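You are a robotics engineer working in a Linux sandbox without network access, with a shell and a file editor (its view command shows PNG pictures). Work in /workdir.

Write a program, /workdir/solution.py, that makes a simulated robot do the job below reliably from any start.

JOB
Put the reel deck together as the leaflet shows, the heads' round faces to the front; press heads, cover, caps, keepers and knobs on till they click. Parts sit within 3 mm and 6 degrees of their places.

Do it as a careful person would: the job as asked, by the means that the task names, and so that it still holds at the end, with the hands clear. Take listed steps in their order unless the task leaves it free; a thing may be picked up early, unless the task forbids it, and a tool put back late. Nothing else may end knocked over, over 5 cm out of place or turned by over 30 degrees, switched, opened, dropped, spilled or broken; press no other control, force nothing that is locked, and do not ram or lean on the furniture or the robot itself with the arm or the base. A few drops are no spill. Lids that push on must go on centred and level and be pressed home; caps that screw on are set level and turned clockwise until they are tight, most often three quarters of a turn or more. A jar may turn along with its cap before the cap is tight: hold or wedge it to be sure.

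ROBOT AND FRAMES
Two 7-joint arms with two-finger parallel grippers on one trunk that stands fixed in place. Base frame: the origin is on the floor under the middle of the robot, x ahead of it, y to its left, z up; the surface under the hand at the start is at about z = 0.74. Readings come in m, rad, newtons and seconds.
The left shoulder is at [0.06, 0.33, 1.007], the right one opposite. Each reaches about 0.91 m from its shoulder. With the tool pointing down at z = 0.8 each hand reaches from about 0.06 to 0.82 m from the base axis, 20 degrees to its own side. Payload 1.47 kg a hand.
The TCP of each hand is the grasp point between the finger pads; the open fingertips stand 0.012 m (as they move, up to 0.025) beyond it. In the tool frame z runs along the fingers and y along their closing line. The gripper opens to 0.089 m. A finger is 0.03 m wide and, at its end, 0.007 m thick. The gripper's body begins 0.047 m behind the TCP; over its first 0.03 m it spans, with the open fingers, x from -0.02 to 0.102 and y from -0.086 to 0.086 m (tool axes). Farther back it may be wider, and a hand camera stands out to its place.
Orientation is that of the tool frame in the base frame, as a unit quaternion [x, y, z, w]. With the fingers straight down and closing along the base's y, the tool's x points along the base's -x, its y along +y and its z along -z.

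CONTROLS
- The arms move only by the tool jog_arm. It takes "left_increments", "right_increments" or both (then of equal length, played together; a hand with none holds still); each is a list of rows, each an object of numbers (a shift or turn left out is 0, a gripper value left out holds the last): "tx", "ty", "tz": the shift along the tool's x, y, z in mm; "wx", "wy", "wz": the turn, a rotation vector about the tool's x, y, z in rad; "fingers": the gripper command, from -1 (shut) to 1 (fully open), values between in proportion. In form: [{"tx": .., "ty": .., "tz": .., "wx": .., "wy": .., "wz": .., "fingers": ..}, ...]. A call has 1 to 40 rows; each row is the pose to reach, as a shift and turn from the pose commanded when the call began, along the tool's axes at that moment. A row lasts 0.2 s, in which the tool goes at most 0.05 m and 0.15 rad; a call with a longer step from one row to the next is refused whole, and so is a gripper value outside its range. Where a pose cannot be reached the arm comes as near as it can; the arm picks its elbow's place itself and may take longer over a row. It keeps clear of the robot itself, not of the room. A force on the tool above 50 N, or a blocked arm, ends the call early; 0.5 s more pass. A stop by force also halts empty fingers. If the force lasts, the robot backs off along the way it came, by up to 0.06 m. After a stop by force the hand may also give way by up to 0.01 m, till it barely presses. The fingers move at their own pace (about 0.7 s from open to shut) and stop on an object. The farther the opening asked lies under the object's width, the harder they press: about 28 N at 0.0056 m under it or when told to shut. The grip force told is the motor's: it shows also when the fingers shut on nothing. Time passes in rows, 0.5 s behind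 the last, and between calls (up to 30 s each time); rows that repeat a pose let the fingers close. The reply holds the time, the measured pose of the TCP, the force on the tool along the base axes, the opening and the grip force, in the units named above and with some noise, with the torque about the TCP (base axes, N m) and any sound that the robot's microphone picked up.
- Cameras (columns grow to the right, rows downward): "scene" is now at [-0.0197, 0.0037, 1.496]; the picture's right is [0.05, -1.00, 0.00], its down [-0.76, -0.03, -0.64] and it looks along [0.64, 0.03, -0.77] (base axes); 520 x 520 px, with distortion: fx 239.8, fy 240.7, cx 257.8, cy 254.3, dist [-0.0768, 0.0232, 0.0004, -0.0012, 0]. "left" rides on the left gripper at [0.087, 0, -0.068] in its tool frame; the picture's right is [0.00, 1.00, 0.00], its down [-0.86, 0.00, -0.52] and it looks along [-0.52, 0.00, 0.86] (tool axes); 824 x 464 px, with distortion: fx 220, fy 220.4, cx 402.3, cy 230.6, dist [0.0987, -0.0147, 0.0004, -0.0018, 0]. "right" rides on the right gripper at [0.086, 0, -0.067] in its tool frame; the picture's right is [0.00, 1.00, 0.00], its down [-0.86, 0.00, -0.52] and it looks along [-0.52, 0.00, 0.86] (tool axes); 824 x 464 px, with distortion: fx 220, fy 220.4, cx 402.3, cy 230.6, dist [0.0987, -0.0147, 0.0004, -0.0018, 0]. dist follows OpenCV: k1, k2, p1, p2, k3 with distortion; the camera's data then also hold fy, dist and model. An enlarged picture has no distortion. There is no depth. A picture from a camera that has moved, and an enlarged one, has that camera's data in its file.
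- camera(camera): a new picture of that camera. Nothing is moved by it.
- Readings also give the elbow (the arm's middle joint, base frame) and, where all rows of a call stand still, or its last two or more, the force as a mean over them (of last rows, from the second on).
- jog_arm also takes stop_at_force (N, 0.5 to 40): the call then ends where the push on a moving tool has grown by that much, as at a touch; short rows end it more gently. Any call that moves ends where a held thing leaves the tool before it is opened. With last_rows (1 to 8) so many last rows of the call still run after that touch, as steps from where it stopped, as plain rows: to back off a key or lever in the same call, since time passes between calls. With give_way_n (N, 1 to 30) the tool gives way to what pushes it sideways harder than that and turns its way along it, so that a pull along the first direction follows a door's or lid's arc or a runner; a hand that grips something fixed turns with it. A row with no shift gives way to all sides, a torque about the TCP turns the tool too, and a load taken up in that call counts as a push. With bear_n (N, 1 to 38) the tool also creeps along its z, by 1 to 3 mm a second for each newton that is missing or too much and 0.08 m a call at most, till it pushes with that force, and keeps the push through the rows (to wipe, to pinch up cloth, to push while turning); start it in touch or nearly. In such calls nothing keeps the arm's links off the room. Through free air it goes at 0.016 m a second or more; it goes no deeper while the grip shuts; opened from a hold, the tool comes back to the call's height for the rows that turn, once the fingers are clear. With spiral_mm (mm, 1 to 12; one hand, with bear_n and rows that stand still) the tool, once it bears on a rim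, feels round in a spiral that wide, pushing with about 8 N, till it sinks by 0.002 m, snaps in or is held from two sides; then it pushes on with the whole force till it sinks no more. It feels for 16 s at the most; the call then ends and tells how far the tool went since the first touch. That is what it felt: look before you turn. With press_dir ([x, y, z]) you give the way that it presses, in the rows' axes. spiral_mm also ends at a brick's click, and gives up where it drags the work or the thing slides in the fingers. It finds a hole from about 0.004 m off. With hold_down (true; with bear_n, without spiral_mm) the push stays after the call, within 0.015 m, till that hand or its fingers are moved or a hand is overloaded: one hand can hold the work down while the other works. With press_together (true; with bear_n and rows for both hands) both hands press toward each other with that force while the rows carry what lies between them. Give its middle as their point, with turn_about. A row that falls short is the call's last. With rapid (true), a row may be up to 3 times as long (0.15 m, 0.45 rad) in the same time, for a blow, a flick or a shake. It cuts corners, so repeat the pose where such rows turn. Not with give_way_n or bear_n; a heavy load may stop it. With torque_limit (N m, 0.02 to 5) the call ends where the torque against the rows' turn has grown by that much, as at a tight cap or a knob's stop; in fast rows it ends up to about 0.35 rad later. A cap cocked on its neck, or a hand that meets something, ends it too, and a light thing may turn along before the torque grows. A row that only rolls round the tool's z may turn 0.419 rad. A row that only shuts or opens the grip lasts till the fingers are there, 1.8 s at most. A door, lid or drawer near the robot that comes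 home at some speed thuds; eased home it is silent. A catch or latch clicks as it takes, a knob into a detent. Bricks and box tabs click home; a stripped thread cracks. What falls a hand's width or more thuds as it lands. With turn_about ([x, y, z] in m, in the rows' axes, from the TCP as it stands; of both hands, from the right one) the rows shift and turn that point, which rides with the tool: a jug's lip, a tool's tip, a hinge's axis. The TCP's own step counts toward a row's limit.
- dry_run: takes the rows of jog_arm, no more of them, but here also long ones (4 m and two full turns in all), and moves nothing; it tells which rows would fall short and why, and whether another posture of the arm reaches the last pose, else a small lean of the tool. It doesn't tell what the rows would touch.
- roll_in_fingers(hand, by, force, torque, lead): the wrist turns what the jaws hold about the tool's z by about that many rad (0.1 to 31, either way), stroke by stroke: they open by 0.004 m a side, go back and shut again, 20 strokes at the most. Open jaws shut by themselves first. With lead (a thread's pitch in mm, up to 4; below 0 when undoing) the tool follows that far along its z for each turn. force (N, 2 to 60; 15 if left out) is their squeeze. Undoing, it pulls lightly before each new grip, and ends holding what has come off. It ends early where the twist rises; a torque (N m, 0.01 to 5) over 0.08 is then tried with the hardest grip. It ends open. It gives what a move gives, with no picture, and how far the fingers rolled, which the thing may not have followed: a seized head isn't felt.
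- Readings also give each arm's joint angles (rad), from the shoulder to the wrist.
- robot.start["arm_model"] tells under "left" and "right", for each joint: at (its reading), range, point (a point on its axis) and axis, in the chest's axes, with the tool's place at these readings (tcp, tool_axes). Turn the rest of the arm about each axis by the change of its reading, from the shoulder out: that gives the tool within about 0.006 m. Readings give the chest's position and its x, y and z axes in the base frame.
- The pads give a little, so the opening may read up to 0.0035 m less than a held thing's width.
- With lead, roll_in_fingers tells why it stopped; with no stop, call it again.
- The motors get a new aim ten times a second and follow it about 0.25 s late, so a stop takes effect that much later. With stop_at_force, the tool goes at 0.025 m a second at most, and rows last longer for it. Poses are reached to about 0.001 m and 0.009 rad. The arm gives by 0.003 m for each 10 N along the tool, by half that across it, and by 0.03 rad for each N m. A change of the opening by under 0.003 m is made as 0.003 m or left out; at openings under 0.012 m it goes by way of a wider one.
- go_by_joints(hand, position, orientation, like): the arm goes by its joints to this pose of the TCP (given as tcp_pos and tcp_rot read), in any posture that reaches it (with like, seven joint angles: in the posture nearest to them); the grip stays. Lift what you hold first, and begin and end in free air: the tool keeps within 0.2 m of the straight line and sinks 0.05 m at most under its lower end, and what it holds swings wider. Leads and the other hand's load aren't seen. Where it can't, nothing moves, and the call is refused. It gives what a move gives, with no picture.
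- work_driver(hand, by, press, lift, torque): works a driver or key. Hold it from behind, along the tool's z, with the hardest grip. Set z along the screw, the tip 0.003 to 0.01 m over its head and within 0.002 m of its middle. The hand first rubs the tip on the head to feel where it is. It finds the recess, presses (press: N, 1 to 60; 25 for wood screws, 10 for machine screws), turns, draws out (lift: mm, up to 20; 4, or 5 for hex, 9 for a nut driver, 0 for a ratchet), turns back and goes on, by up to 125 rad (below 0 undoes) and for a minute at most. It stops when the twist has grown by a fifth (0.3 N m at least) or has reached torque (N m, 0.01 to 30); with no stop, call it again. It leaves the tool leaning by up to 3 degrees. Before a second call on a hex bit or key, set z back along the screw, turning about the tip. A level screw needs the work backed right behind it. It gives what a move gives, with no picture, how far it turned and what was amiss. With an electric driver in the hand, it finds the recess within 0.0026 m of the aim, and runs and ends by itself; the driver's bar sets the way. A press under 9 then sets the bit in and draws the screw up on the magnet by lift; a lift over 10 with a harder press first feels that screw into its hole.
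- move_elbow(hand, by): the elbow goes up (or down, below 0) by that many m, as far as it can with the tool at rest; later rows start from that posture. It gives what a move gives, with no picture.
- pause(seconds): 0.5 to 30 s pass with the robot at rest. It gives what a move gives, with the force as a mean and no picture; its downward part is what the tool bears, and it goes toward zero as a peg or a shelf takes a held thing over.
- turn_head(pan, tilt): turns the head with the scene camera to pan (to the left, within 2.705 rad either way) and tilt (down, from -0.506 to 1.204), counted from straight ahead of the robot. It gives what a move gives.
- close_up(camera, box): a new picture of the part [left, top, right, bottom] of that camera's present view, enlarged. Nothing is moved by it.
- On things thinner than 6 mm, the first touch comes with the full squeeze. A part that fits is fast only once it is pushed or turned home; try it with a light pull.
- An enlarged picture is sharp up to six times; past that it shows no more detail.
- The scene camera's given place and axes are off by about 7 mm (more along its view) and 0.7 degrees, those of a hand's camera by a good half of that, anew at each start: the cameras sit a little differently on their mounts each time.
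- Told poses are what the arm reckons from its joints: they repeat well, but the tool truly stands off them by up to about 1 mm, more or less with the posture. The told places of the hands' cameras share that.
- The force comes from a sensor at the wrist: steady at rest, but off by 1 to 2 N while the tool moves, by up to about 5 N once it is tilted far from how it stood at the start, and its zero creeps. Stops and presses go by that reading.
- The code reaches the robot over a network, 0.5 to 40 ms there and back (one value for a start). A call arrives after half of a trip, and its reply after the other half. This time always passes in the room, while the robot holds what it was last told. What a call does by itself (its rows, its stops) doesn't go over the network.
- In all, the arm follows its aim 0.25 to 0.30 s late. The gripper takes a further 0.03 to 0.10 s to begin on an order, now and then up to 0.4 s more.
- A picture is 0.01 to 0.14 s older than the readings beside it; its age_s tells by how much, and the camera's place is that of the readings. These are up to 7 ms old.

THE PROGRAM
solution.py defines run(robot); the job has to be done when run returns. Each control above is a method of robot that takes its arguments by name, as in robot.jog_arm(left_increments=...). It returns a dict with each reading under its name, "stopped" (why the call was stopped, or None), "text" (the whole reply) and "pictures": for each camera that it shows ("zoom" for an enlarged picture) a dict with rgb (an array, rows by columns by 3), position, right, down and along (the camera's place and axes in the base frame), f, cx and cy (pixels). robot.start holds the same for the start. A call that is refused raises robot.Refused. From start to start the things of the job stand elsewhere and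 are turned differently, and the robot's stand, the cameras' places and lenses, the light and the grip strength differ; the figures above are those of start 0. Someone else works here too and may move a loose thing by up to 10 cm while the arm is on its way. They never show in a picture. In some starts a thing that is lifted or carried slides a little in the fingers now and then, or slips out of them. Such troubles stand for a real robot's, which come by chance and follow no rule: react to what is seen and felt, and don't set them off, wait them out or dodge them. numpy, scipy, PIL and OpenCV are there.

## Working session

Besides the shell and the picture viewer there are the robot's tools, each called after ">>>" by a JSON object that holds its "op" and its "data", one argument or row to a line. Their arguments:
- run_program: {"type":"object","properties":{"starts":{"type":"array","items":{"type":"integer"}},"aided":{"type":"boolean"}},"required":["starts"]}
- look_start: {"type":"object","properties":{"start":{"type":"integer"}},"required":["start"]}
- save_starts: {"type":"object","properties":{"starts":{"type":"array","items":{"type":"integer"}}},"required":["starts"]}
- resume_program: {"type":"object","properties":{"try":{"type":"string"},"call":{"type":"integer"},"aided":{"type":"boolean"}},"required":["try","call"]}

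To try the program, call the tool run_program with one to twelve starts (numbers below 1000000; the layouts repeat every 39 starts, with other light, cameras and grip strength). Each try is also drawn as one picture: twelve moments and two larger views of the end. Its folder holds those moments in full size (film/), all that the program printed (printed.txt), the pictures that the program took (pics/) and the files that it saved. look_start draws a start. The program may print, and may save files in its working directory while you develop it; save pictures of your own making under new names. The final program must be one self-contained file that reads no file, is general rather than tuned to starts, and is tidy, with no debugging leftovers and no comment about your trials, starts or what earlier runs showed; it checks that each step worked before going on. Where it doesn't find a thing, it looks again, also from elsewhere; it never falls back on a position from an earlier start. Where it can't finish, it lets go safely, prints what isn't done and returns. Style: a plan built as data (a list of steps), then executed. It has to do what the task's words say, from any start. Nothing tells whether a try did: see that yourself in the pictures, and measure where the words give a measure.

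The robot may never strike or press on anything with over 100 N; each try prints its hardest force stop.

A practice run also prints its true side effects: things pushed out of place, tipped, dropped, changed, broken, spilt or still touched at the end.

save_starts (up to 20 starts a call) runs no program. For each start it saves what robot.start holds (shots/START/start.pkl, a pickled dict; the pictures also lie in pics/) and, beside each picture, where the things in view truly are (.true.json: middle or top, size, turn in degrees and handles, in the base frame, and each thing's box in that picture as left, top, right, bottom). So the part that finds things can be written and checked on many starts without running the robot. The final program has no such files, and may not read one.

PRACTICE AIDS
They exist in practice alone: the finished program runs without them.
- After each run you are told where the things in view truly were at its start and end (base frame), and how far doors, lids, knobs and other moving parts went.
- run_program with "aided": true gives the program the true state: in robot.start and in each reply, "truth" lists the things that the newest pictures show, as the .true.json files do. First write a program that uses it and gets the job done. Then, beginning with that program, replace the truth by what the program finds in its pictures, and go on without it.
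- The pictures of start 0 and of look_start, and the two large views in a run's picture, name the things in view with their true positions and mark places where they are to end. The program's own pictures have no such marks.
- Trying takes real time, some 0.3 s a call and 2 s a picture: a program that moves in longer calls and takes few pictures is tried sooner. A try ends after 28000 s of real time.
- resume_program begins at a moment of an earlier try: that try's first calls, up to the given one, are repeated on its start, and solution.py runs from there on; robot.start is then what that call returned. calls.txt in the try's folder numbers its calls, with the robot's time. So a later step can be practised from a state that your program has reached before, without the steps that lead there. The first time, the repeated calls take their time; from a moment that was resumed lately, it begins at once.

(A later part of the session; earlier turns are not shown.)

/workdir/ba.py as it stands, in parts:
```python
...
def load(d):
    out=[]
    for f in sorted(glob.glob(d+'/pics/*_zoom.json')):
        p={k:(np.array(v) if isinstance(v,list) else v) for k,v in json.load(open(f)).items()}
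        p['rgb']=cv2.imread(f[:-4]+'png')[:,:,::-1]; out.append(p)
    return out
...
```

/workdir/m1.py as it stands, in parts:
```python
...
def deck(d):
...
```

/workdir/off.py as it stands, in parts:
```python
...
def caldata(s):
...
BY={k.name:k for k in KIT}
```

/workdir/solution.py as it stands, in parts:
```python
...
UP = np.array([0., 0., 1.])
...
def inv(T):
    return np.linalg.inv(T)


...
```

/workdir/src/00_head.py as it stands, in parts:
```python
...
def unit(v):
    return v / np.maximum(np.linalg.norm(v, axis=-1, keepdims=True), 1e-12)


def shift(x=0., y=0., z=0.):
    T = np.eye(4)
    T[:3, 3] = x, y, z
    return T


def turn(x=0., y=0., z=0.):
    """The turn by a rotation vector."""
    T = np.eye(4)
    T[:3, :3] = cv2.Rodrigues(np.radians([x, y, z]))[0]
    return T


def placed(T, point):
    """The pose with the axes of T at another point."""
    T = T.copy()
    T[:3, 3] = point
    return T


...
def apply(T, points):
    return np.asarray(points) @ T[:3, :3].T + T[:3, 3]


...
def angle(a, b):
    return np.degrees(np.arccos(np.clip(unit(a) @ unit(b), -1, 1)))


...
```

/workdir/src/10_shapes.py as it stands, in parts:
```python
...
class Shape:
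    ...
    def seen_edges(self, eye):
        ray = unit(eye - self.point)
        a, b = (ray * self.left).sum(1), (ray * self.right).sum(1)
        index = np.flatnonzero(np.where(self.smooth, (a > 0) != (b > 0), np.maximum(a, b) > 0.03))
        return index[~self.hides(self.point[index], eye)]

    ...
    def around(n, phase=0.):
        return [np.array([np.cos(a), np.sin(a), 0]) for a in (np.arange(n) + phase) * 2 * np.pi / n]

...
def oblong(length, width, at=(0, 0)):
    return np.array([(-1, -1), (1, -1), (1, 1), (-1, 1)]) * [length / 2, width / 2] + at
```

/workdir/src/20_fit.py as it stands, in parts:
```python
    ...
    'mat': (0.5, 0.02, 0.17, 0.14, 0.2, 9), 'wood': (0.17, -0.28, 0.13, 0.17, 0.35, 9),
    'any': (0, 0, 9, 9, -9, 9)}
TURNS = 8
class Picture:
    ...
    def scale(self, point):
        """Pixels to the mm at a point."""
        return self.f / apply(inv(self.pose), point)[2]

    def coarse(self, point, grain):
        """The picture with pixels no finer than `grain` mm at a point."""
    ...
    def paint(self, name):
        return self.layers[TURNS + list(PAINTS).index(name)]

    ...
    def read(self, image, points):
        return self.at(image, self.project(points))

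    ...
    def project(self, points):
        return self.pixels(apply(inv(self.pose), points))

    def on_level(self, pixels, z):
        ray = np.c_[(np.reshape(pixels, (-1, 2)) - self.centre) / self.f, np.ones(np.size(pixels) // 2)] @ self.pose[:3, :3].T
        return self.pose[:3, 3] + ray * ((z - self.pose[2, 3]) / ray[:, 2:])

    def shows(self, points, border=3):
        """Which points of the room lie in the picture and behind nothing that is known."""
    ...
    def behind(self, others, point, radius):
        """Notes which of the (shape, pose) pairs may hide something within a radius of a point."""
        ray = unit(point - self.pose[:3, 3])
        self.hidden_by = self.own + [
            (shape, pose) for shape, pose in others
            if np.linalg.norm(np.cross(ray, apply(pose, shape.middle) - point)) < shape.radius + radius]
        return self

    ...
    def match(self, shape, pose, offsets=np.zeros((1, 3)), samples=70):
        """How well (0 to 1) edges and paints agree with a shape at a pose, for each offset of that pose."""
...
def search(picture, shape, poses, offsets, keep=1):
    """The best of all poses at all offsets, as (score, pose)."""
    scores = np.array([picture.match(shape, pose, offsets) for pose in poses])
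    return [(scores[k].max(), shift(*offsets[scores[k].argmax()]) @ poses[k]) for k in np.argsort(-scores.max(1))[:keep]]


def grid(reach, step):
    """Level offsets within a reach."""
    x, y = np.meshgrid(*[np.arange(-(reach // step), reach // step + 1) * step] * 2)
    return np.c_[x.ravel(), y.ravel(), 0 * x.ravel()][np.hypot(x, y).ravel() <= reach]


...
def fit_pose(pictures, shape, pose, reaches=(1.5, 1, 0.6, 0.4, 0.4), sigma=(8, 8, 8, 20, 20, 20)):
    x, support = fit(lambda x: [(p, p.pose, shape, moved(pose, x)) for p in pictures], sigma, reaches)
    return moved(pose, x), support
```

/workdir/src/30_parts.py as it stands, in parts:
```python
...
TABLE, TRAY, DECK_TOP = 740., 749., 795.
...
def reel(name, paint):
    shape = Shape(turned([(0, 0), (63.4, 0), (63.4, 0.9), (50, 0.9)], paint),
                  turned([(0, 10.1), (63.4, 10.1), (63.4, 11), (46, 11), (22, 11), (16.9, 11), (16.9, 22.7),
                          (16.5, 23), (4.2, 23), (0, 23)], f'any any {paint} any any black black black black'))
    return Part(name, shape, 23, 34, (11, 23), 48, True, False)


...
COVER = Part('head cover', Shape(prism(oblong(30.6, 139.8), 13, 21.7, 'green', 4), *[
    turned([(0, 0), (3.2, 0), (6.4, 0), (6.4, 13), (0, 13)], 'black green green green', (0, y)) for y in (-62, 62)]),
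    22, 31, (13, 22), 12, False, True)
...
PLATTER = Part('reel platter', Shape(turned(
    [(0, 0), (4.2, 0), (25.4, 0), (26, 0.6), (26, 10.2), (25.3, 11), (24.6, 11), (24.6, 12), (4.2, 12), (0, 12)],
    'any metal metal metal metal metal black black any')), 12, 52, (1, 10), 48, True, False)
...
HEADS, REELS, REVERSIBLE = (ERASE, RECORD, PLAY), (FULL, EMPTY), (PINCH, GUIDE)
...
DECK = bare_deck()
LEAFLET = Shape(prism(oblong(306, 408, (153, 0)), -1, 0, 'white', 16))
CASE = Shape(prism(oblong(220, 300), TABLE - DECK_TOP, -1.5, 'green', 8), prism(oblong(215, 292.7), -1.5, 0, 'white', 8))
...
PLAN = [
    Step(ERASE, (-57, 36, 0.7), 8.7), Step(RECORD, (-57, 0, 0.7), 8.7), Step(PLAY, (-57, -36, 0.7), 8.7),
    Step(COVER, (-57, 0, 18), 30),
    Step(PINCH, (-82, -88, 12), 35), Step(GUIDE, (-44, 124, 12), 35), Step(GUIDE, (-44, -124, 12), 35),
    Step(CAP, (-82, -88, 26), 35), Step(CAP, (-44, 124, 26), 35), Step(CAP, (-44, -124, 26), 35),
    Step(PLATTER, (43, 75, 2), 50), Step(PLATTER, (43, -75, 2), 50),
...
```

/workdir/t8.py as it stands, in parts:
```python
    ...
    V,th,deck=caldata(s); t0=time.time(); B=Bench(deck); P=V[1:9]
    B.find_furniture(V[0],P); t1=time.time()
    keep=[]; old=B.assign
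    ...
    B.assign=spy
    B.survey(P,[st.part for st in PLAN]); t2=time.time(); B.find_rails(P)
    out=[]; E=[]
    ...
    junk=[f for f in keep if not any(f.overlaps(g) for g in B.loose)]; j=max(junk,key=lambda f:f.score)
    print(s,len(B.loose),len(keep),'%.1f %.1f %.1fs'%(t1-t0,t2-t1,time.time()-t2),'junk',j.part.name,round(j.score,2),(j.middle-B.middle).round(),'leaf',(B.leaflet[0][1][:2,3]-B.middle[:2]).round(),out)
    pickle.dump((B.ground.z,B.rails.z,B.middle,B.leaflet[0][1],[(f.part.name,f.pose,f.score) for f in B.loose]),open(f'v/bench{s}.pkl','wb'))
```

View /workdir/v/a.png

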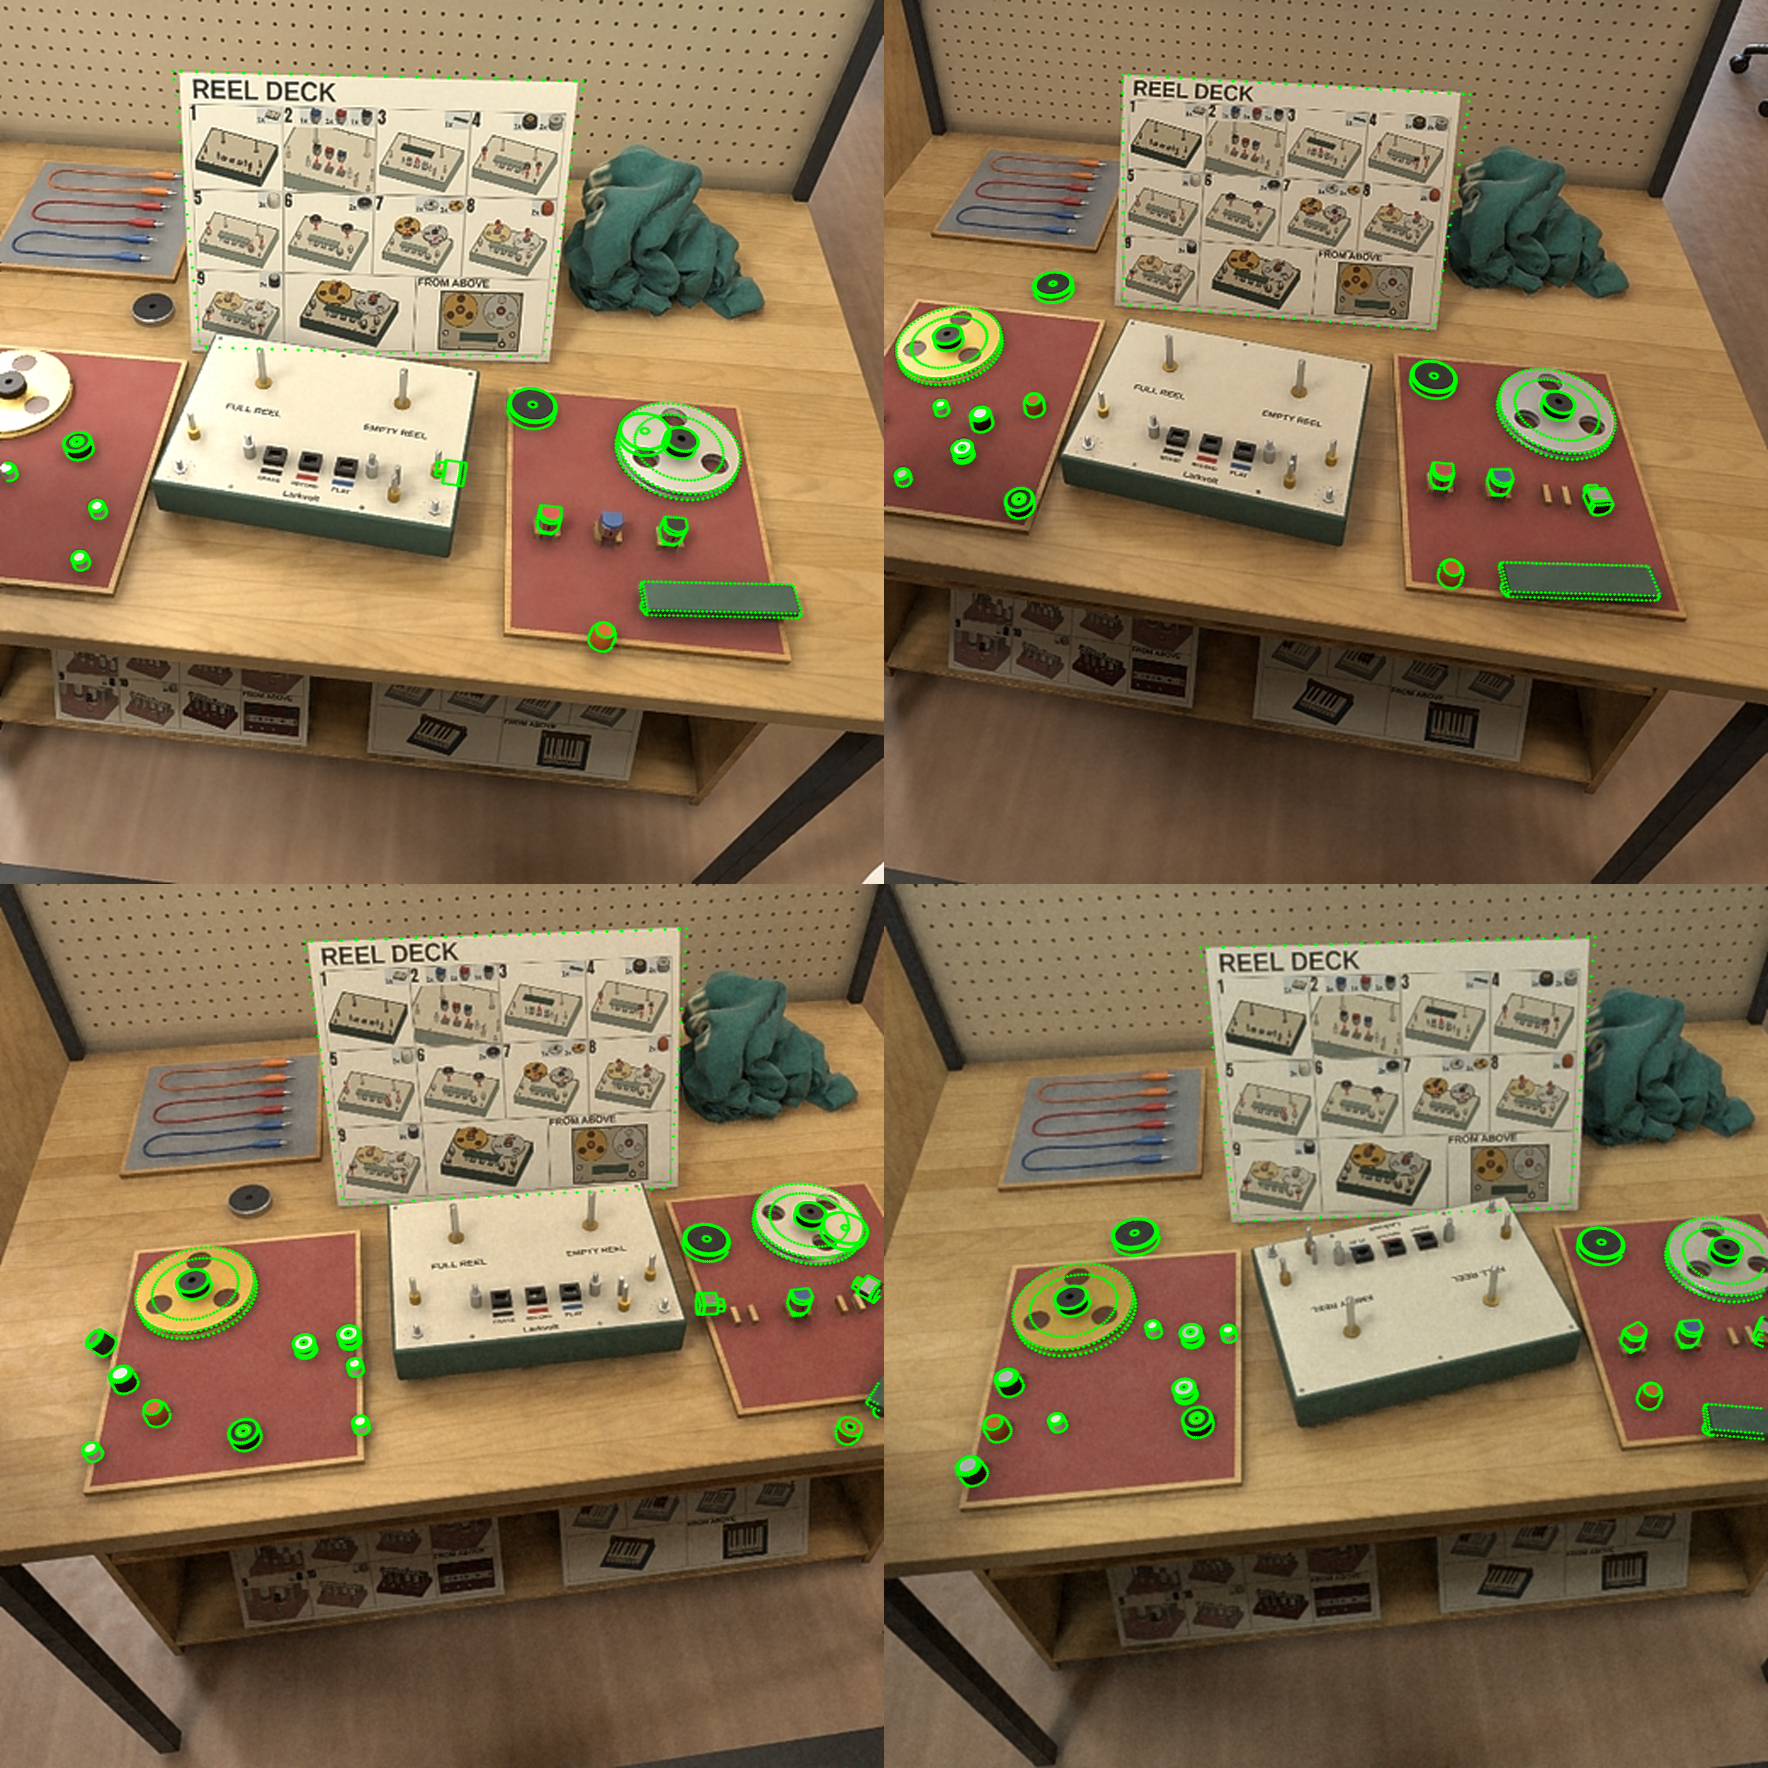

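```bash
cd /workdir; export OMP_NUM_THREADS=1 OPENBLAS_NUM_THREADS=1; cat > src/50_bench.py <<'E'


# ---------------------------------------------------------------- finding parts in pictures

class Thing:
    """A part at a pose, and how well the pictures bore that out."""

    def __init__(self, part, pose, score=1.):
        self.part, self.pose, self.score = part, pose, score

    @property
    def middle(self):
        return apply(self.pose, UP * self.part.height / 2)

    @property
    def tilt(self):
        return min(angle(self.pose[:3, 2], UP * side) for side in ((1, -1) if self.part in REVERSIBLE else (1,)))

    def overlaps(self, other):
        return np.linalg.norm((self.middle - other.middle)[:2]) < 0.4 * (self.part.width + other.part.width)


def rests(part):
    """The ways in which a part may stand, lean or lie, as turns."""
    if part.round:
        tilts = (0, 12) if part in REELS else (0, 15, 180) if part is PLATTER else (0, 30, 90, 150, 180)
        return [turn(z=a) @ turn(y=tilt) for tilt in tilts for a in range(0, 360, {0: 360, 90: 20}.get(tilt % 180, 45))]
    if part is COVER:
        return [turn(z=a) @ turn(y=tilt) for tilt in (0, 55, -55) for a in range(0, 180, 10 if tilt else 5)]
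    return [turn(z=a) @ down for down in (np.eye(4), turn(y=-90), turn(y=90), turn(x=90), turn(x=-90), turn(x=180))
            for a in range(0, 360, 15)]


def set_on(part, axes, point):
    """The pose with these axes whose middle is over a point and whose lowest spot is level with it."""
    middle = axes[:3, 2] * part.height / 2
    return placed(axes, point - [middle[0], middle[1], (part.shape.skin @ axes[2, :3]).min()])


def blobs(picture, part, scale):
    """Pixels at which a patch of the part's paints and size shows, the clearest first."""
    share = picture.paints({'hub'} if part in REELS else set(part.shape.paint) - {'any', 'brass'})
    sigma = 0.33 * scale * (60 if part is COVER else part.width)
    stands_out = cv2.GaussianBlur(share, (0, 0), sigma) - cv2.GaussianBlur(share, (0, 0), 2 * sigma)
    peak = stands_out == cv2.dilate(stands_out, np.ones((2 * int(sigma) + 3,) * 2, np.uint8))
    v, u = np.nonzero(peak & (stands_out > 0.1))
    return np.c_[u, v][np.argsort(-stands_out[v, u])]


def agreement(picture, part, pose):
    """How well a picture shows the part at a pose: its edges and paints, in the open, with no more of them around."""
    picture, shape = picture.coarse(pose[:3, 3], 0.4), part.shape
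    points = apply(pose, shape.point[shape.seen_edges(apply(inv(pose), picture.pose[:3, 3]))])
    corners = cv2.convexHull(np.float32(picture.project(points)))[:, 0]
    hull = np.concatenate([corners + t * (np.roll(corners, 1, 0) - corners) for t in (0, 0.33, 0.67)])
    ring = hull + unit(hull - hull.mean(0)) * 3.5 * picture.scale(pose[:3, 3])
    paints, counts = np.unique(shape.paint[shape.paint != 'any'], return_counts=True)
    spill = 0 if part in REELS else picture.at(picture.paint(paints[counts.argmax()]), ring).mean()
    return picture.match(shape, pose, samples=300)[0] * (1 - 0.4 * spill) * (0.7 + 0.3 * picture.shows(points).mean())


def rated(pictures, part, pose):
    thing = Thing(part, pose, np.mean([agreement(picture, part, pose) for picture in pictures]))
    thing.score *= 1 if thing.tilt < 10 else 0.96
    return thing


def examine(picture, part, point, keep=4, spread_up=0.1):
    """The likeliest ways in which the part rests near a point of the ground, as far as one picture tells."""
    grain = 2.5 if part.shape.radius > 40 else 1.
    offsets = grid(30 if part is COVER else 5 + 0.15 * part.width, 1.4 * grain)
    poses = [set_on(part, axes, point) for axes in rests(part)]
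    found = [fit_pose([picture], part.shape, pose, np.array([2, 1.5, 1, 0.7]) * grain, (3, 3, spread_up, 12, 12, 12))[0]
             for score, pose in search(picture.coarse(point, grain), part.shape, poses, offsets, keep) if score > 0.35]
    return sorted((rated([picture], part, pose) for pose in found), key=lambda thing: -thing.score)


def plate_colour(pictures, deck):
    spots = apply(deck, grid(95, 10))
    return np.median(np.concatenate([p.read(p.rgb, spots[p.shows(spots)]) for p in pictures]), axis=0)


def find_deck(picture):
    """The deck's pose in a wide picture of the table, or None."""
    pixels = picture.rgb.reshape(-1, 3)
    picture.white = np.float32(np.median(pixels[pixels.min(1) >= np.percentile(pixels.min(1), 90)], axis=0))
    middle = np.array([650, 0, DECK_TOP])
    poses = [shift(*middle) @ turn(z=a) for a in range(0, 180, 4)]
    _, case = search(picture.coarse(middle, 5), CASE, poses, grid(240, 6))[0]
    case, _ = fit_pose([picture], CASE, case, (8, 6, 4, 3, 2), (10, 10, 0.1, 0.1, 0.1, 5))
    ways = [fit_pose([picture], DECK, case @ turn(z=a), (4, 3, 2, 2), (5, 5, 0.1, 0.1, 0.1, 2))[0] for a in (0, 180)]
    scores = [picture.match(DECK, pose, samples=600)[0] for pose in ways]
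    return ways[np.argmax(scores)] if max(scores) > 0.42 else None


# ---------------------------------------------------------------- the bench

class Relief:
    """Heights over the table, on a grid."""
    CELL, CORNER, SIZE = 1.5, np.float32([150, -900]), (640, 1200)

    def __init__(self, z=TABLE):
        self.z = np.full(self.SIZE, z, np.float32)

    def cells(self, points):
        return np.clip((points[..., :2] - self.CORNER) / self.CELL + 0.5, 0, np.float32(self.SIZE) - 1).astype(np.int32)

    def points(self, mask, z):
        return np.c_[np.argwhere(mask) * self.CELL + self.CORNER, np.full(np.count_nonzero(mask), z)]

    def at(self, points):
        cells = self.cells(points)
        return self.z[cells[..., 0], cells[..., 1]]

    def add(self, points):
        """Raises the ground under the hull of the points to the highest of them."""
        cells = self.cells(points)
        (a, b), (c, d) = cells.min(0), cells.max(0) + 1
        block = np.zeros((c - a, d - b), np.float32)
        hull = cv2.convexHull((cells - (a, b))[:, ::-1].astype(np.int32))
        cv2.fillConvexPoly(block, hull, float(points[:, 2].max()))
        self.z[a:c, b:d] = np.maximum(self.z[a:c, b:d], block)
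        return self

    def grown(self, margin):
        size = 2 * int(round(margin / self.CELL)) + 1
        return Relief(cv2.dilate(self.z, cv2.getStructuringElement(cv2.MORPH_ELLIPSE, (size, size))))

    def under(self, poses, points):
        """For each pose, how far the lowest of the points that ride on it stays over the ground."""
        poses, points = np.float32(poses), np.float32(points)
        return np.concatenate([np.zeros(0)] + [
            (world[..., 2] - self.at(world)).min(1) for some in np.array_split(poses, 1 + len(poses) // 500)
            for world in [points @ some[:, :3, :3].transpose(0, 2, 1) + some[:, None, :3, 3]]])


def level_patch(length, width, at):
    """The cells of an oblong on the table."""
    return Relief(0).add(np.c_[oblong(length, width, at[:2]), np.ones(4)]).z > 0


class Bench:
    """What is known of the table: the deck, the trays, the leaflet, and the loose and the mounted parts."""
    FRONT, BACK, SIDE = -212, 300, 600

    def __init__(self, deck):
        self.deck, self.loose, self.done, self.doubted = deck, [], [], []
        self.ground, self.rails = Relief(), Relief()
        self.middle = np.r_[deck[:2, 3] - [30, 0], TRAY]
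        self.leaflet = shift(*self.middle + [205, 0, TABLE - TRAY]) @ turn(y=-74)
        self.tiles = self.middle + [(x, y, 0) for y in (430, 160, -160, -430) for x in (-85, 150)]

    def mounted(self, deck):
        return [(step.part.shape, deck @ shift(*step.seat)) for step in self.done]

    def known(self, but=None):
        """The deck and all parts but one, as (shape, pose)."""
        return ([(CASE, self.deck), (DECK, self.deck)] + self.mounted(self.deck)
                + [(thing.part.shape, thing.pose) for thing in self.loose if thing is not but])

    def relief(self, but=None):
        relief = Relief(np.maximum(self.ground.z, self.rails.z))
        for shape, pose in self.known(but):
            for solid in shape.solids:
                relief.add(apply(pose, solid))
        for rise in range(0, 306, 25):
            edge = apply(self.leaflet, [(rise, -204, 8), (rise, 204, 8)])
            relief.add(np.r_[edge, edge + [200, 0, 25]])
        return relief

    def on_deck(self, points):
        return (np.abs(apply(inv(self.deck), points)[..., :2]) < (110, 150)).all(-1)

    def floor(self, points):
        """The height of the table, tray or plate under points."""
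        return np.where(self.on_deck(points), DECK_TOP, self.ground.at(points))

    def painted(self, picture, paint, mask, z):
        """In which cells of a mask a paint shows at a height, and which cells the picture shows at all."""
        points = self.ground.points(mask, z)
        there, seen = np.zeros((2, *Relief.SIZE), np.uint8)
        seen[mask] = picture.shows(points)
        there[mask] = picture.read(picture.paint(paint), points) > 0.5
        return cv2.morphologyEx(there & seen, cv2.MORPH_OPEN, np.ones((3, 3))), seen > 0

    def find_furniture(self, wide, pictures):
        """Enters the trays by their red mats, and the leaflet that stands behind them."""
        mats = np.max([self.painted(picture, 'mat', level_patch(240, 280, tile), TRAY)[0]
                       for picture, tile in zip(pictures, self.tiles)], axis=0)
        _, label, stats, _ = cv2.connectedComponentsWithStats(mats)
        self.ground, trays = Relief(), []
        for k in 1 + np.argsort(-stats[1:, cv2.CC_STAT_AREA])[:2]:
            middle, size, slant = cv2.minAreaRect(np.float32(self.ground.points(label == k, 0)[:, :2]))
            trays.append(np.c_[cv2.boxPoints((middle, np.add(size, 12), slant)), [TRAY] * 4])
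            self.ground.add(trays[-1])
        if len(trays) == 2:
            self.middle = np.mean(trays, axis=(0, 1))
        foot = self.middle + [205, 0, TABLE - TRAY]
        poses = [shift(*foot) @ turn(z=a) @ turn(y=-74) for a in range(-6, 7, 2)]
        rough = wide.behind([(CASE, self.deck)], foot, 400).coarse(foot, 3)
        _, self.leaflet = search(rough, LEAFLET, poses, grid(70, 3) * [0.15, 1, 0])[0]

    def find_rails(self, picture, centre, size):
        """Enters the wooden rails that a picture shows on the trays."""
        inside = (cv2.erode(self.ground.z, np.ones((19, 19))) > TABLE) & level_patch(size, size, centre)
        there, seen = self.painted(picture.behind(self.known(), centre, size), 'wood', inside, TRAY + 10)
        self.rails.z[seen] = np.where(there[seen], TRAY + 10, TABLE)

    def spots(self, picture, part, centre, radius, known):
        """Points of the ground near a centre on which the part may lie, by the patches of its paints."""
        rough = picture.behind(known, centre, radius).coarse(centre, 1.5)
        pixels, rise = blobs(rough, part, rough.scale(centre))[:40], 0.6 * part.height
        points = rough.on_level(pixels, DECK_TOP + rise)
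        for level in (TRAY, TABLE):
            afloat = self.floor(points) < points[:, 2] - rise - 1
            points[afloat] = rough.on_level(pixels[afloat], level + rise)
        x, y, _ = (points - self.middle).T
        along, across, off = apply(inv(self.leaflet), points).T
        on_table = (x > self.FRONT) & (x < self.BACK) & (np.abs(y) < self.SIDE) & ((np.abs(across) > 208) | (off > 6))
        near = np.linalg.norm((points - centre)[:, :2], axis=1) < radius
        return points[near & on_table & rough.shows(points)] - UP * rise

    def survey(self, pictures, centres, wanted):
        """Finds the wanted parts anew in pictures around these centres: the large ones first, then the small."""
        self.loose = []
        for large in (True, False):
            parts = [part for part in wanted if (part.shape.radius > 25) == large]
            known, finds = self.known(), []
            for k, picture in enumerate(pictures):
                for part in (part for part in KIT if part in parts):
                    points = self.spots(picture, part, centres[k], 230, known)
                    far = np.linalg.norm(points[:, None, :2] - centres[:, :2], axis=2)
                    for point in points[far[:, k] < far.min(1) + 20][:10]:
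                        finds += examine(picture.behind(known, point, part.shape.radius), part, point, 3)[:1]
            self.loose += self.assign(finds, parts)

    def assign(self, finds, parts):
        """Shares the finds out among the parts, at most one to a place."""
        for thing in finds:
            thing.score -= 0.1 * self.on_deck(thing.middle)
            thing.score -= 0.15 * sum(other.part is thing.part and other.overlaps(thing) for other in self.doubted)
        places = []
        for thing in sorted(finds, key=lambda thing: -thing.score):
            place = next((place for place in places if place[0].overlaps(thing)), None)
            if place:
                place.append(thing)
            else:
                places.append([thing])
        table = [[next((thing for thing in place if thing.part is part), None) for part in parts] for place in places]
        gain = [max(thing.score - 0.38, 0) if thing else 0 for row in table for thing in row]
        gain = np.reshape(gain, (len(places), len(parts)))
        return [table[i][j] for i, j in zip(*linear_sum_assignment(gain, maximize=True)) if gain[i, j] > 0]

    def recognise(self, picture, thing, radius):
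        """The likeliest poses of a loose part in a close picture of where it was thought to be."""
        part, known = thing.part, self.known(but=thing)
        points = [np.r_[thing.middle[:2], self.floor(thing.middle)]]
        points += list(self.spots(picture, part, thing.middle, radius, known)[:3])
        finds = [find for point in points
                 for find in examine(picture.behind(known, point, part.shape.radius), part, point, 6, 4)]
        finds.sort(key=lambda find: 0.001 * np.linalg.norm(find.middle - thing.middle) - find.score)
        return [find for find in finds if find.overlaps(finds[0])][:6]

    def refine(self, pictures, thing, guesses):
        """The best of the guesses at a loose part, once fitted to all the pictures."""
        part, finds = thing.part, []
        for picture in pictures:
            picture.behind(self.known(but=thing), guesses[0].middle, part.shape.radius)
        for guess in guesses:
            pose, _ = fit_pose(pictures, part.shape, guess.pose, (3, 2, 1.5, 1, 0.6, 0.4, 0.4), (4, 4, 5, 12, 12, 12))
            finds.append(rated(pictures, part, pose))
        return max(finds, key=lambda find: find.score)
E
python - <<'E'
f='src/20_fit.py'; s=open(f).read()
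s=s.replace("    'any': (0, 0, 9, 9, -9, 9)}","    'hub': (0.05, 0, 0.3, 0.35, -9, 0.62), 'any': (0, 0, 9, 9, -9, 9)}")
open(f,'w').write(s)
f='src/30_parts.py'; s=open(f).read()
s=s.replace("any any black black black black'","any any hub hub hub black'")
open(f,'w').write(s)
s=open('t8.py').read()
s=s.replace("B.find_furniture(V[0],P)","B.tiles=deck[:3,3]*[1,1,0]+[(x,y,749) for y in (430,160,-160,-430) for x in (-120,110)]; B.find_furniture(V[0],P)")
s=s.replace("B.survey(P,[st.part for st in PLAN]); t2=time.time(); B.find_rails(P)","B.survey(P,B.tiles,[st.part for st in PLAN]); t2=time.time(); [B.find_rails(p,t,270) for p,t in zip(P,B.tiles)]")
s=s.replace("B.leaflet[0][1]","B.leaflet")
open('t8.py','w').write(s)
E
(python t8.py 1 2 4 5 9 12 > v/o1 2>&1 &  python t8.py 13 15 17 20 22 23 > v/o2 2>&1; wait); cat v/o1 v/o2
```

```text
1 18 227 0.8 36.1 0.1s junk roller cap 0.59 [ 208. -159.   -0.] leaf [205. -21.] ['head 0.78/1', 'full reel 0.48/0(0)[-1, 0, 1]', 'reel keeper 0.79/3(0)[3, -2, -9]', 'play 0.68/1', 'reco 0.62/1']
2 18 243 0.6 34.9 0.1s junk guide roller 0.59 [285. 221.   2.] leaf [206.   3.] ['head 0.68/4', 'play 0.66/2', 'black knob 0.55/179(180)[-2, 0, 1]', 'reco 0.55/3']
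4 18 240 0.7 37.2 0.1s junk erase head 0.54 [-155.  195.   14.] leaf [208. -30.] ['head 0.72/0', 'play 0.70/1', 'reco 0.58/1']
5 18 203 0.7 27.5 0.1s junk pinch roller 0.54 [-20. -22.  58.] leaf [215.  -9.] ['head 0.62/0', 'reco 0.66/91', 'play 0.67/1']
9 18 205 0.6 34.5 0.1s junk roller cap 0.53 [ -74. -130.   54.] leaf [207.  -9.] ['head 0.56/1', 'reco 0.67/84', 'play 0.64/1']
12 18 224 0.7 37.7 0.1s junk roller cap 0.51 [289. 170.  -2.] leaf [214. -33.] ['head 0.61/1', 'reco 0.66/87', 'play 0.70/1']
13 18 210 0.8 30.3 0.1s junk roller cap 0.47 [262. 209.  -1.] leaf [207.   0.] ['head 0.79/4', 'play 0.68/1', 'reco 0.58/92']
15 18 210 0.7 30.4 0.1s junk roller cap 0.51 [ 299. -236.   -1.] leaf [215. -18.] ['head 0.64/3', 'play 0.67/2', 'reco 0.60/0']
17 18 232 0.6 36.7 0.1s junk reel platter 0.51 [  63. -337.    6.] leaf [215. -18.] ['reel platter 0.89/1(0)[-4, 3, 0]', 'empty reel 0.79/1(0)[-5, 3, 0]', 'head 0.76/4', 'roller cap 0.92/1(0)[5, 3, 0]', 'black knob 0.82/1(0)[4, 3, 0]', 'black knob 0.81/0(0)[5, 4, 0]', 'play 0.69/1', 'reco 0.63/0', 'guide roller 0.55/88(90)[5, 3, 1]']
20 18 230 0.7 38.8 0.1s junk erase head 0.58 [-144.  192.   14.] leaf [203. -18.] ['head 0.75/2', 'play 0.69/1', 'reco 0.62/1']
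22 18 227 0.6 36.6 0.1s junk reel platter 0.46 [  37. -363.    6.] leaf [215.  -3.] ['head 0.75/2', 'play 0.68/1', 'reco 0.63/0', 'roller cap 0.56/88(90)[-1, -1, 1]']
23 18 228 0.7 32.8 0.1s junk roller cap 0.57 [ 198. -167.   -0.] leaf [208.  -9.] ['head 0.72/1', 'play 0.69/2', 'reco 0.57/1']
```

```bash
cd /workdir; export OMP_NUM_THREADS=1 OPENBLAS_NUM_THREADS=1; cat >> off.py <<'E'
def bench(s,deck):
    B=Bench(deck); B.ground.z,B.rails.z,B.middle,B.leaflet,L=pickle.load(open(f'/workdir/v/bench{s}.pkl','rb'))
    B.loose=[Thing(BY[n],T,sc) for n,T,sc in L]; return B
E
cat > t12.py <<'E'
exec(open('off.py').read())
import time
for s in map(int,sys.argv[1:]):
    V,th,deck=caldata(s); B=bench(s,deck); N=[p for p in V if p.tag.startswith('near')]; ims=[]
    for a,b in zip(N,N[1:]):
        if np.linalg.norm(a.at-b.at)>0: continue
        t=min(th,key=lambda t:np.linalg.norm(np.array(t['centre'])*1000-a.at)); thing=min(B.loose,key=lambda f:np.linalg.norm(f.middle-a.at)); t0=time.time()
        G=B.recognise(b,thing,70); t1=time.time(); f=B.refine([b,a],thing,G)
        tt=min(t['tilt'],180-t['tilt']) if f.part in REVERSIBLE else t['tilt']
        oth=[g.score for g in G if abs(g.tilt-G[0].tilt)>25]
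        print(s,'%-13s'%t['name'],'tilt %3d one %3d both %3d'%(tt,G[0].tilt,f.tilt),'sc %.2f/%.2f %.2f'%(G[0].score,max(oth+[0]),f.score),(G[0].middle-a.at).round(1),(f.middle-a.at).round(1),'%.1f'%(apply(f.pose,f.part.shape.skin)[:,2].min()),'%.1f %.1fs'%(t1-t0,time.time()-t1))
E
(python t12.py 1 2 4 5 9 12 > v/o1 2>&1 &  python t12.py 13 15 17 20 22 23 > v/o2 2>&1; wait); cat v/o1 v/o2
```

```text
1 black knob    tilt  31 one  29 both  29 sc 0.84/0.63 0.83 [-1.2  0.4 -0.3] [-1.1  0.3 -0.8] 739.2 0.2 0.2s
1 black knob    tilt   0 one   1 both   0 sc 0.88/0.66 0.86 [-0.6  0.3  1.9] [-0.6  0.   0.4] 748.8 0.3 0.2s
1 guide roller  tilt   0 one   2 both   1 sc 0.91/0.00 0.82 [-0.5 -0.1 -0.1] [-0.8  0.3 -0.8] 747.9 0.2 0.2s
1 reel platter  tilt   0 one   0 both   0 sc 0.94/0.00 0.92 [-1.3  0.3 -0.6] [-1.3  0.2 -0.1] 748.5 0.2 0.2s
1 empty reel    tilt   0 one   0 both   0 sc 0.74/0.00 0.74 [-1.   0.5 -0.2] [-1.3  0.3  0.5] 748.0 0.3 0.2s
1 erase head    tilt   0 one   1 both   2 sc 0.82/0.00 0.84 [-1.4  1.1 -2.5] [-1.3  0.9  0.8] 751.5 0.8 0.2s
2 black knob    tilt 180 one 179 both 179 sc 0.89/0.66 0.84 [-0.9  0.4  2.2] [-0.9  0.1  0.9] 740.2 0.2 0.2s
2 full reel     tilt   0 one   0 both   0 sc 0.76/0.00 0.73 [-0.9  0.4 -0.2] [-0.7  0.5  0. ] 747.9 0.3 0.2s
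2 black knob    tilt   0 one   3 both   1 sc 0.74/0.00 0.78 [-0.8  0.7  0.6] [-0.6  0.7 -0. ] 748.2 0.2 0.2s
2 erase head    tilt  90 one  88 both  88 sc 0.85/0.00 0.81 [-0.3  0.5 -0.2] [-0.4  0.6 -0.5] 748.3 0.6 0.2s
2 reel platter  tilt   0 one   0 both   2 sc 0.93/0.00 0.92 [ 0.6  1.2 -2.1] [ 0.5  1.  -1.1] 746.6 0.2 0.3s
2 reel keeper   tilt   0 one   0 both   0 sc 0.85/0.67 0.84 [ 0.3  1.1 -0.9] [ 0.4  0.9 -0.2] 748.1 0.2 0.2s
4 roller cap    tilt 180 one 178 both 179 sc 0.90/0.72 0.85 [0.2 0.4 0.8] [ 0.   0.2 -0.7] 739.0 0.2 0.1s
4 reel platter  tilt   0 one   0 both   1 sc 0.92/0.00 0.90 [ 0.7  0.3 -2.9] [ 0.6  0.5 -1.6] 737.5 0.2 0.2s
4 reel keeper   tilt   0 one   0 both   1 sc 0.85/0.68 0.84 [ 0.6  0.6 -1.5] [ 0.4  0.7 -1.2] 747.1 0.3 0.2s
4 erase head    tilt  90 one  86 both  86 sc 0.85/0.00 0.80 [ 0.8  1.4 -0.8] [ 0.8  0.9 -0.4] 748.3 0.5 0.1s
4 empty reel    tilt   0 one   0 both   0 sc 0.74/0.00 0.74 [ 1.1  1.3 -0.4] [ 1.   0.8 -0. ] 747.8 0.2 0.2s
4 reel keeper   tilt   0 one   0 both   0 sc 0.83/0.69 0.84 [ 1.3  1.3 -0.1] [1.4 1.3 0.1] 748.5 0.2 0.2s
5 reel platter  tilt  12 one   1 both   8 sc 0.91/0.00 0.92 [-1.   0.6 -3.8] [-1.1  0.8 -3.1] 738.3 0.2 0.2s
5 full reel     tilt   0 one   0 both   0 sc 0.76/0.00 0.73 [-0.5  0.6 -1.6] [-0.5  1.1 -1.3] 746.8 0.3 0.2s
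5 roller cap    tilt   0 one   0 both   0 sc 0.89/0.79 0.87 [-0.5  0.9  0.3] [-0.6  0.9 -0.7] 748.0 0.2 0.2s
5 reel platter  tilt   0 one   0 both   4 sc 0.92/0.00 0.91 [-0.6  2.8 -1.8] [-0.5  2.4 -0.1] 747.1 0.2 0.2s
5 erase head    tilt   0 one   1 both   2 sc 0.87/0.00 0.82 [-0.3  2.2 -1.7] [-0.3  2.5 -0.5] 750.3 0.9 0.1s
5 empty reel    tilt   0 one   0 both   0 sc 0.76/0.00 0.77 [-0.1  3.   0.6] [-0.3  2.9  0.5] 748.6 0.3 0.2s
9 black knob    tilt  86 one  88 both  87 sc 0.77/0.65 0.72 [0.3 0.3 0.3] [ 0.4  0.4 -0.2] 738.8 0.2 0.1s
9 guide roller  tilt   0 one   0 both   0 sc 0.93/0.00 0.87 [ 0.4  0.7 -0.3] [ 0.3  0.8 -1.5] 747.4 0.2 0.2s
9 reel platter  tilt   0 one   0 both   1 sc 0.93/0.00 0.91 [ 0.5 -0.2 -2.6] [ 0.5 -0.2 -2.3] 745.9 0.2 0.2s
9 erase head    tilt  90 one  90 both  89 sc 0.82/0.00 0.72 [-0.8 -0.6 -1.5] [ 0.2 -0.5  0.5] 749.2 0.4 0.1s
9 reel keeper   tilt   0 one   0 both   0 sc 0.85/0.71 0.85 [ 1.2 -0.3 -0.8] [ 1.2 -0.4 -0.1] 748.4 0.3 0.1s
9 reel platter  tilt   0 one   0 both   2 sc 0.94/0.00 0.92 [ 1.2 -0.2 -1.8] [ 1.3 -0.3 -1.2] 746.7 0.2 0.2s
12 black knob    tilt  86 one  88 both  86 sc 0.70/0.61 0.66 [0.5 0.5 0.6] [ 0.6  0.9 -0.4] 738.5 0.2 0.1s
12 roller cap    tilt   0 one   1 both   1 sc 0.89/0.78 0.88 [0.7 0.7 1. ] [ 0.7  0.5 -0.8] 747.7 0.1 0.1s
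12 full reel     tilt   0 one   0 both   0 sc 0.76/0.00 0.75 [ 0.9  0.7 -1.5] [ 0.8  1.  -1.3] 746.9 0.3 0.2s
12 erase head    tilt  90 one  87 both  86 sc 0.88/0.00 0.81 [ 1.1  0.1 -1.7] [ 1.   0.1 -0.8] 747.9 0.4 0.1s
12 empty reel    tilt   0 one   0 both   0 sc 0.74/0.00 0.75 [ 0.5  0.3 -0.2] [ 0.6  0.1 -0.1] 748.2 0.3 0.2s
12 reel keeper   tilt   0 one   0 both   1 sc 0.80/0.71 0.80 [ 0.4  0.7 -0.2] [0.6 0.5 1.1] 749.3 0.2 0.1s
13 black knob    tilt  27 one  29 both  26 sc 0.77/0.62 0.78 [ 0.2  1.1 -1.6] [ 0.4  1.  -0.5] 739.9 0.3 0.2s
13 roller cap    tilt   0 one   1 both   2 sc 0.88/0.78 0.84 [0.4 0.5 0.6] [ 0.6  0.3 -0.9] 747.6 0.4 0.2s
13 reel keeper   tilt   0 one   0 both   0 sc 0.78/0.66 0.77 [ 0.4  0.6 -1.5] [ 1.1  0.6 -1.1] 747.3 0.2 0.2s
13 reel keeper   tilt 180 one 179 both 179 sc 0.85/0.60 0.84 [ 1.1  0.7 -2. ] [0.9 0.4 0.1] 740.5 0.2 0.2s
13 erase head    tilt  90 one  86 both  87 sc 0.74/0.00 0.70 [-0.4  2.3  0.4] [ 0.1  1.8 -1.9] 744.9 0.7 0.2s
13 reel platter  tilt   0 one   2 both   0 sc 0.94/0.00 0.91 [ 1.5  1.  -2.3] [ 1.6  0.7 -1.2] 747.4 0.2 0.2s
15 guide roller  tilt  33 one  32 both  32 sc 0.71/0.60 0.69 [-0.4  1.  -0.6] [-0.4  1.  -0.6] 738.9 0.2 0.2s
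15 black knob    tilt   0 one   0 both   0 sc 0.69/0.56 0.74 [-0.5  0.6  0.3] [-0.5  0.5 -0.6] 747.8 0.2 0.2s
15 full reel     tilt   0 one   0 both   0 sc 0.74/0.00 0.74 [-0.6  0.2 -1.3] [-0.5  0.3 -1.5] 746.3 0.2 0.2s
15 erase head    tilt  90 one  86 both  86 sc 0.88/0.00 0.82 [-2.   0.6  0.2] [-1.9  0.3 -1.5] 747.3 0.4 0.1s
15 empty reel    tilt   0 one   0 both   0 sc 0.74/0.00 0.75 [-0.6 -0.  -0.7] [-0.6 -0.3 -0.9] 747.0 0.3 0.2s
15 reel platter  tilt   0 one   0 both   0 sc 0.93/0.00 0.92 [-0.9 -0.4 -2.5] [-1.  -0.6 -1.6] 747.0 0.2 0.2s
17 guide roller  tilt  90 one  88 both  89 sc 0.59/0.00 0.63 [-0.3  1.4  1. ] [-0.2  1.1 -0.9] 738.0 0.2 0.2s
17 roller cap    tilt   0 one   0 both   0 sc 0.90/0.77 0.89 [-0.1  2.  -0.4] [-0.1  1.9 -1.7] 747.0 0.2 0.1s
17 roller cap    tilt   0 one   0 both   0 sc 0.89/0.78 0.89 [-0.4  1.1 -0.1] [-0.5  1.  -1.5] 747.2 0.2 0.1s
17 erase head    tilt  90 one  88 both  88 sc 0.87/0.00 0.75 [1.6 1.6 0.2] [ 1.5  1.6 -0.5] 748.4 0.4 0.1s
17 reel keeper   tilt   0 one   0 both   0 sc 0.85/0.66 0.84 [ 0.5  1.7 -0.4] [ 0.5  1.6 -0.3] 748.1 0.2 0.1s
17 reel platter  tilt   0 one   1 both   2 sc 0.93/0.00 0.91 [ 0.9  2.  -1.4] [ 0.9  1.9 -1. ] 746.7 0.2 0.2s
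20 roller cap    tilt 180 one 178 both 179 sc 0.90/0.78 0.84 [ 0.3 -0.2  1.2] [ 0.3 -0.2  0.6] 740.3 0.2 0.1s
20 reel keeper   tilt   0 one   0 both   0 sc 0.78/0.67 0.80 [ 0.2 -0.2 -1.2] [ 0.5 -0.1 -1.1] 747.4 0.3 0.1s
20 guide roller  tilt   0 one   0 both   0 sc 0.92/0.00 0.87 [-0.3  0.2 -0. ] [-0.3  0.2 -1.7] 747.2 0.3 0.2s
20 erase head    tilt  90 one  87 both  89 sc 0.86/0.00 0.80 [ 2.5  1.1 -1.1] [ 1.   1.4 -0.1] 749.2 0.8 0.2s
20 reel keeper   tilt  29 one  29 both  29 sc 0.78/0.69 0.78 [1.5 1.6 0.8] [ 1.5  1.7 -0. ] 739.3 0.2 0.1s
20 reel platter  tilt   0 one   1 both   2 sc 0.94/0.00 0.92 [ 1.1  1.6 -1.1] [ 1.   1.4 -0.4] 747.7 0.2 0.2s
22 roller cap    tilt 180 one 179 both 178 sc 0.87/0.76 0.81 [0.8 0.3 1.4] [ 0.6  0.1 -1. ] 738.6 0.2 0.2s
22 roller cap    tilt  90 one  90 both  86 sc 0.74/0.70 0.72 [ 0.8 -0.6  0.6] [ 0.8 -0.8  0.4] 739.5 0.2 0.2s
22 pinch roller  tilt   0 one   1 both   1 sc 0.86/0.00 0.85 [ 0.8 -0.4 -1.7] [ 0.9 -0.5 -1.6] 747.1 0.2 0.2s
22 erase head    tilt  90 one  91 both  85 sc 0.85/0.00 0.78 [ 1.3 -1.  -0.7] [ 1.7 -2.  -0.2] 748.4 0.7 0.2s
22 reel keeper   tilt   0 one   0 both   1 sc 0.85/0.68 0.83 [ 1.3 -1.3 -0.6] [ 1.4 -1.6  0.8] 749.0 0.2 0.1s
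22 reel platter  tilt   0 one   0 both   2 sc 0.94/0.00 0.91 [ 1.  -1.  -1.6] [ 1.1 -1.1 -0.8] 747.1 0.2 0.2s
23 full reel     tilt   0 one   0 both   0 sc 0.76/0.00 0.75 [-0.2 -0.3 -0.9] [-0.3 -0.2 -1.2] 747.0 0.3 0.2s
23 black knob    tilt   0 one   4 both   1 sc 0.75/0.60 0.78 [-0.2 -0.8  0.2] [-0.5 -0.1 -0.4] 747.8 0.2 0.1s
23 roller cap    tilt   0 one   1 both   0 sc 0.91/0.79 0.90 [-0.2 -0.4  1.1] [-0.5 -0.5  0.1] 748.7 0.2 0.1s
23 erase head    tilt  90 one  86 both  85 sc 0.86/0.00 0.77 [-1.  -1.  -0.2] [-0.9 -1.1  0.9] 749.6 0.6 0.1s
23 reel platter  tilt   0 one   1 both   1 sc 0.93/0.00 0.92 [-0.9 -0.9 -1.7] [-1.  -1.  -1.3] 746.9 0.2 0.2s
23 empty reel    tilt   0 one   0 both   0 sc 0.74/0.00 0.77 [-1.2 -0.9  0.1] [-1.1 -1.   0.4] 748.7 0.3 0.2s
```

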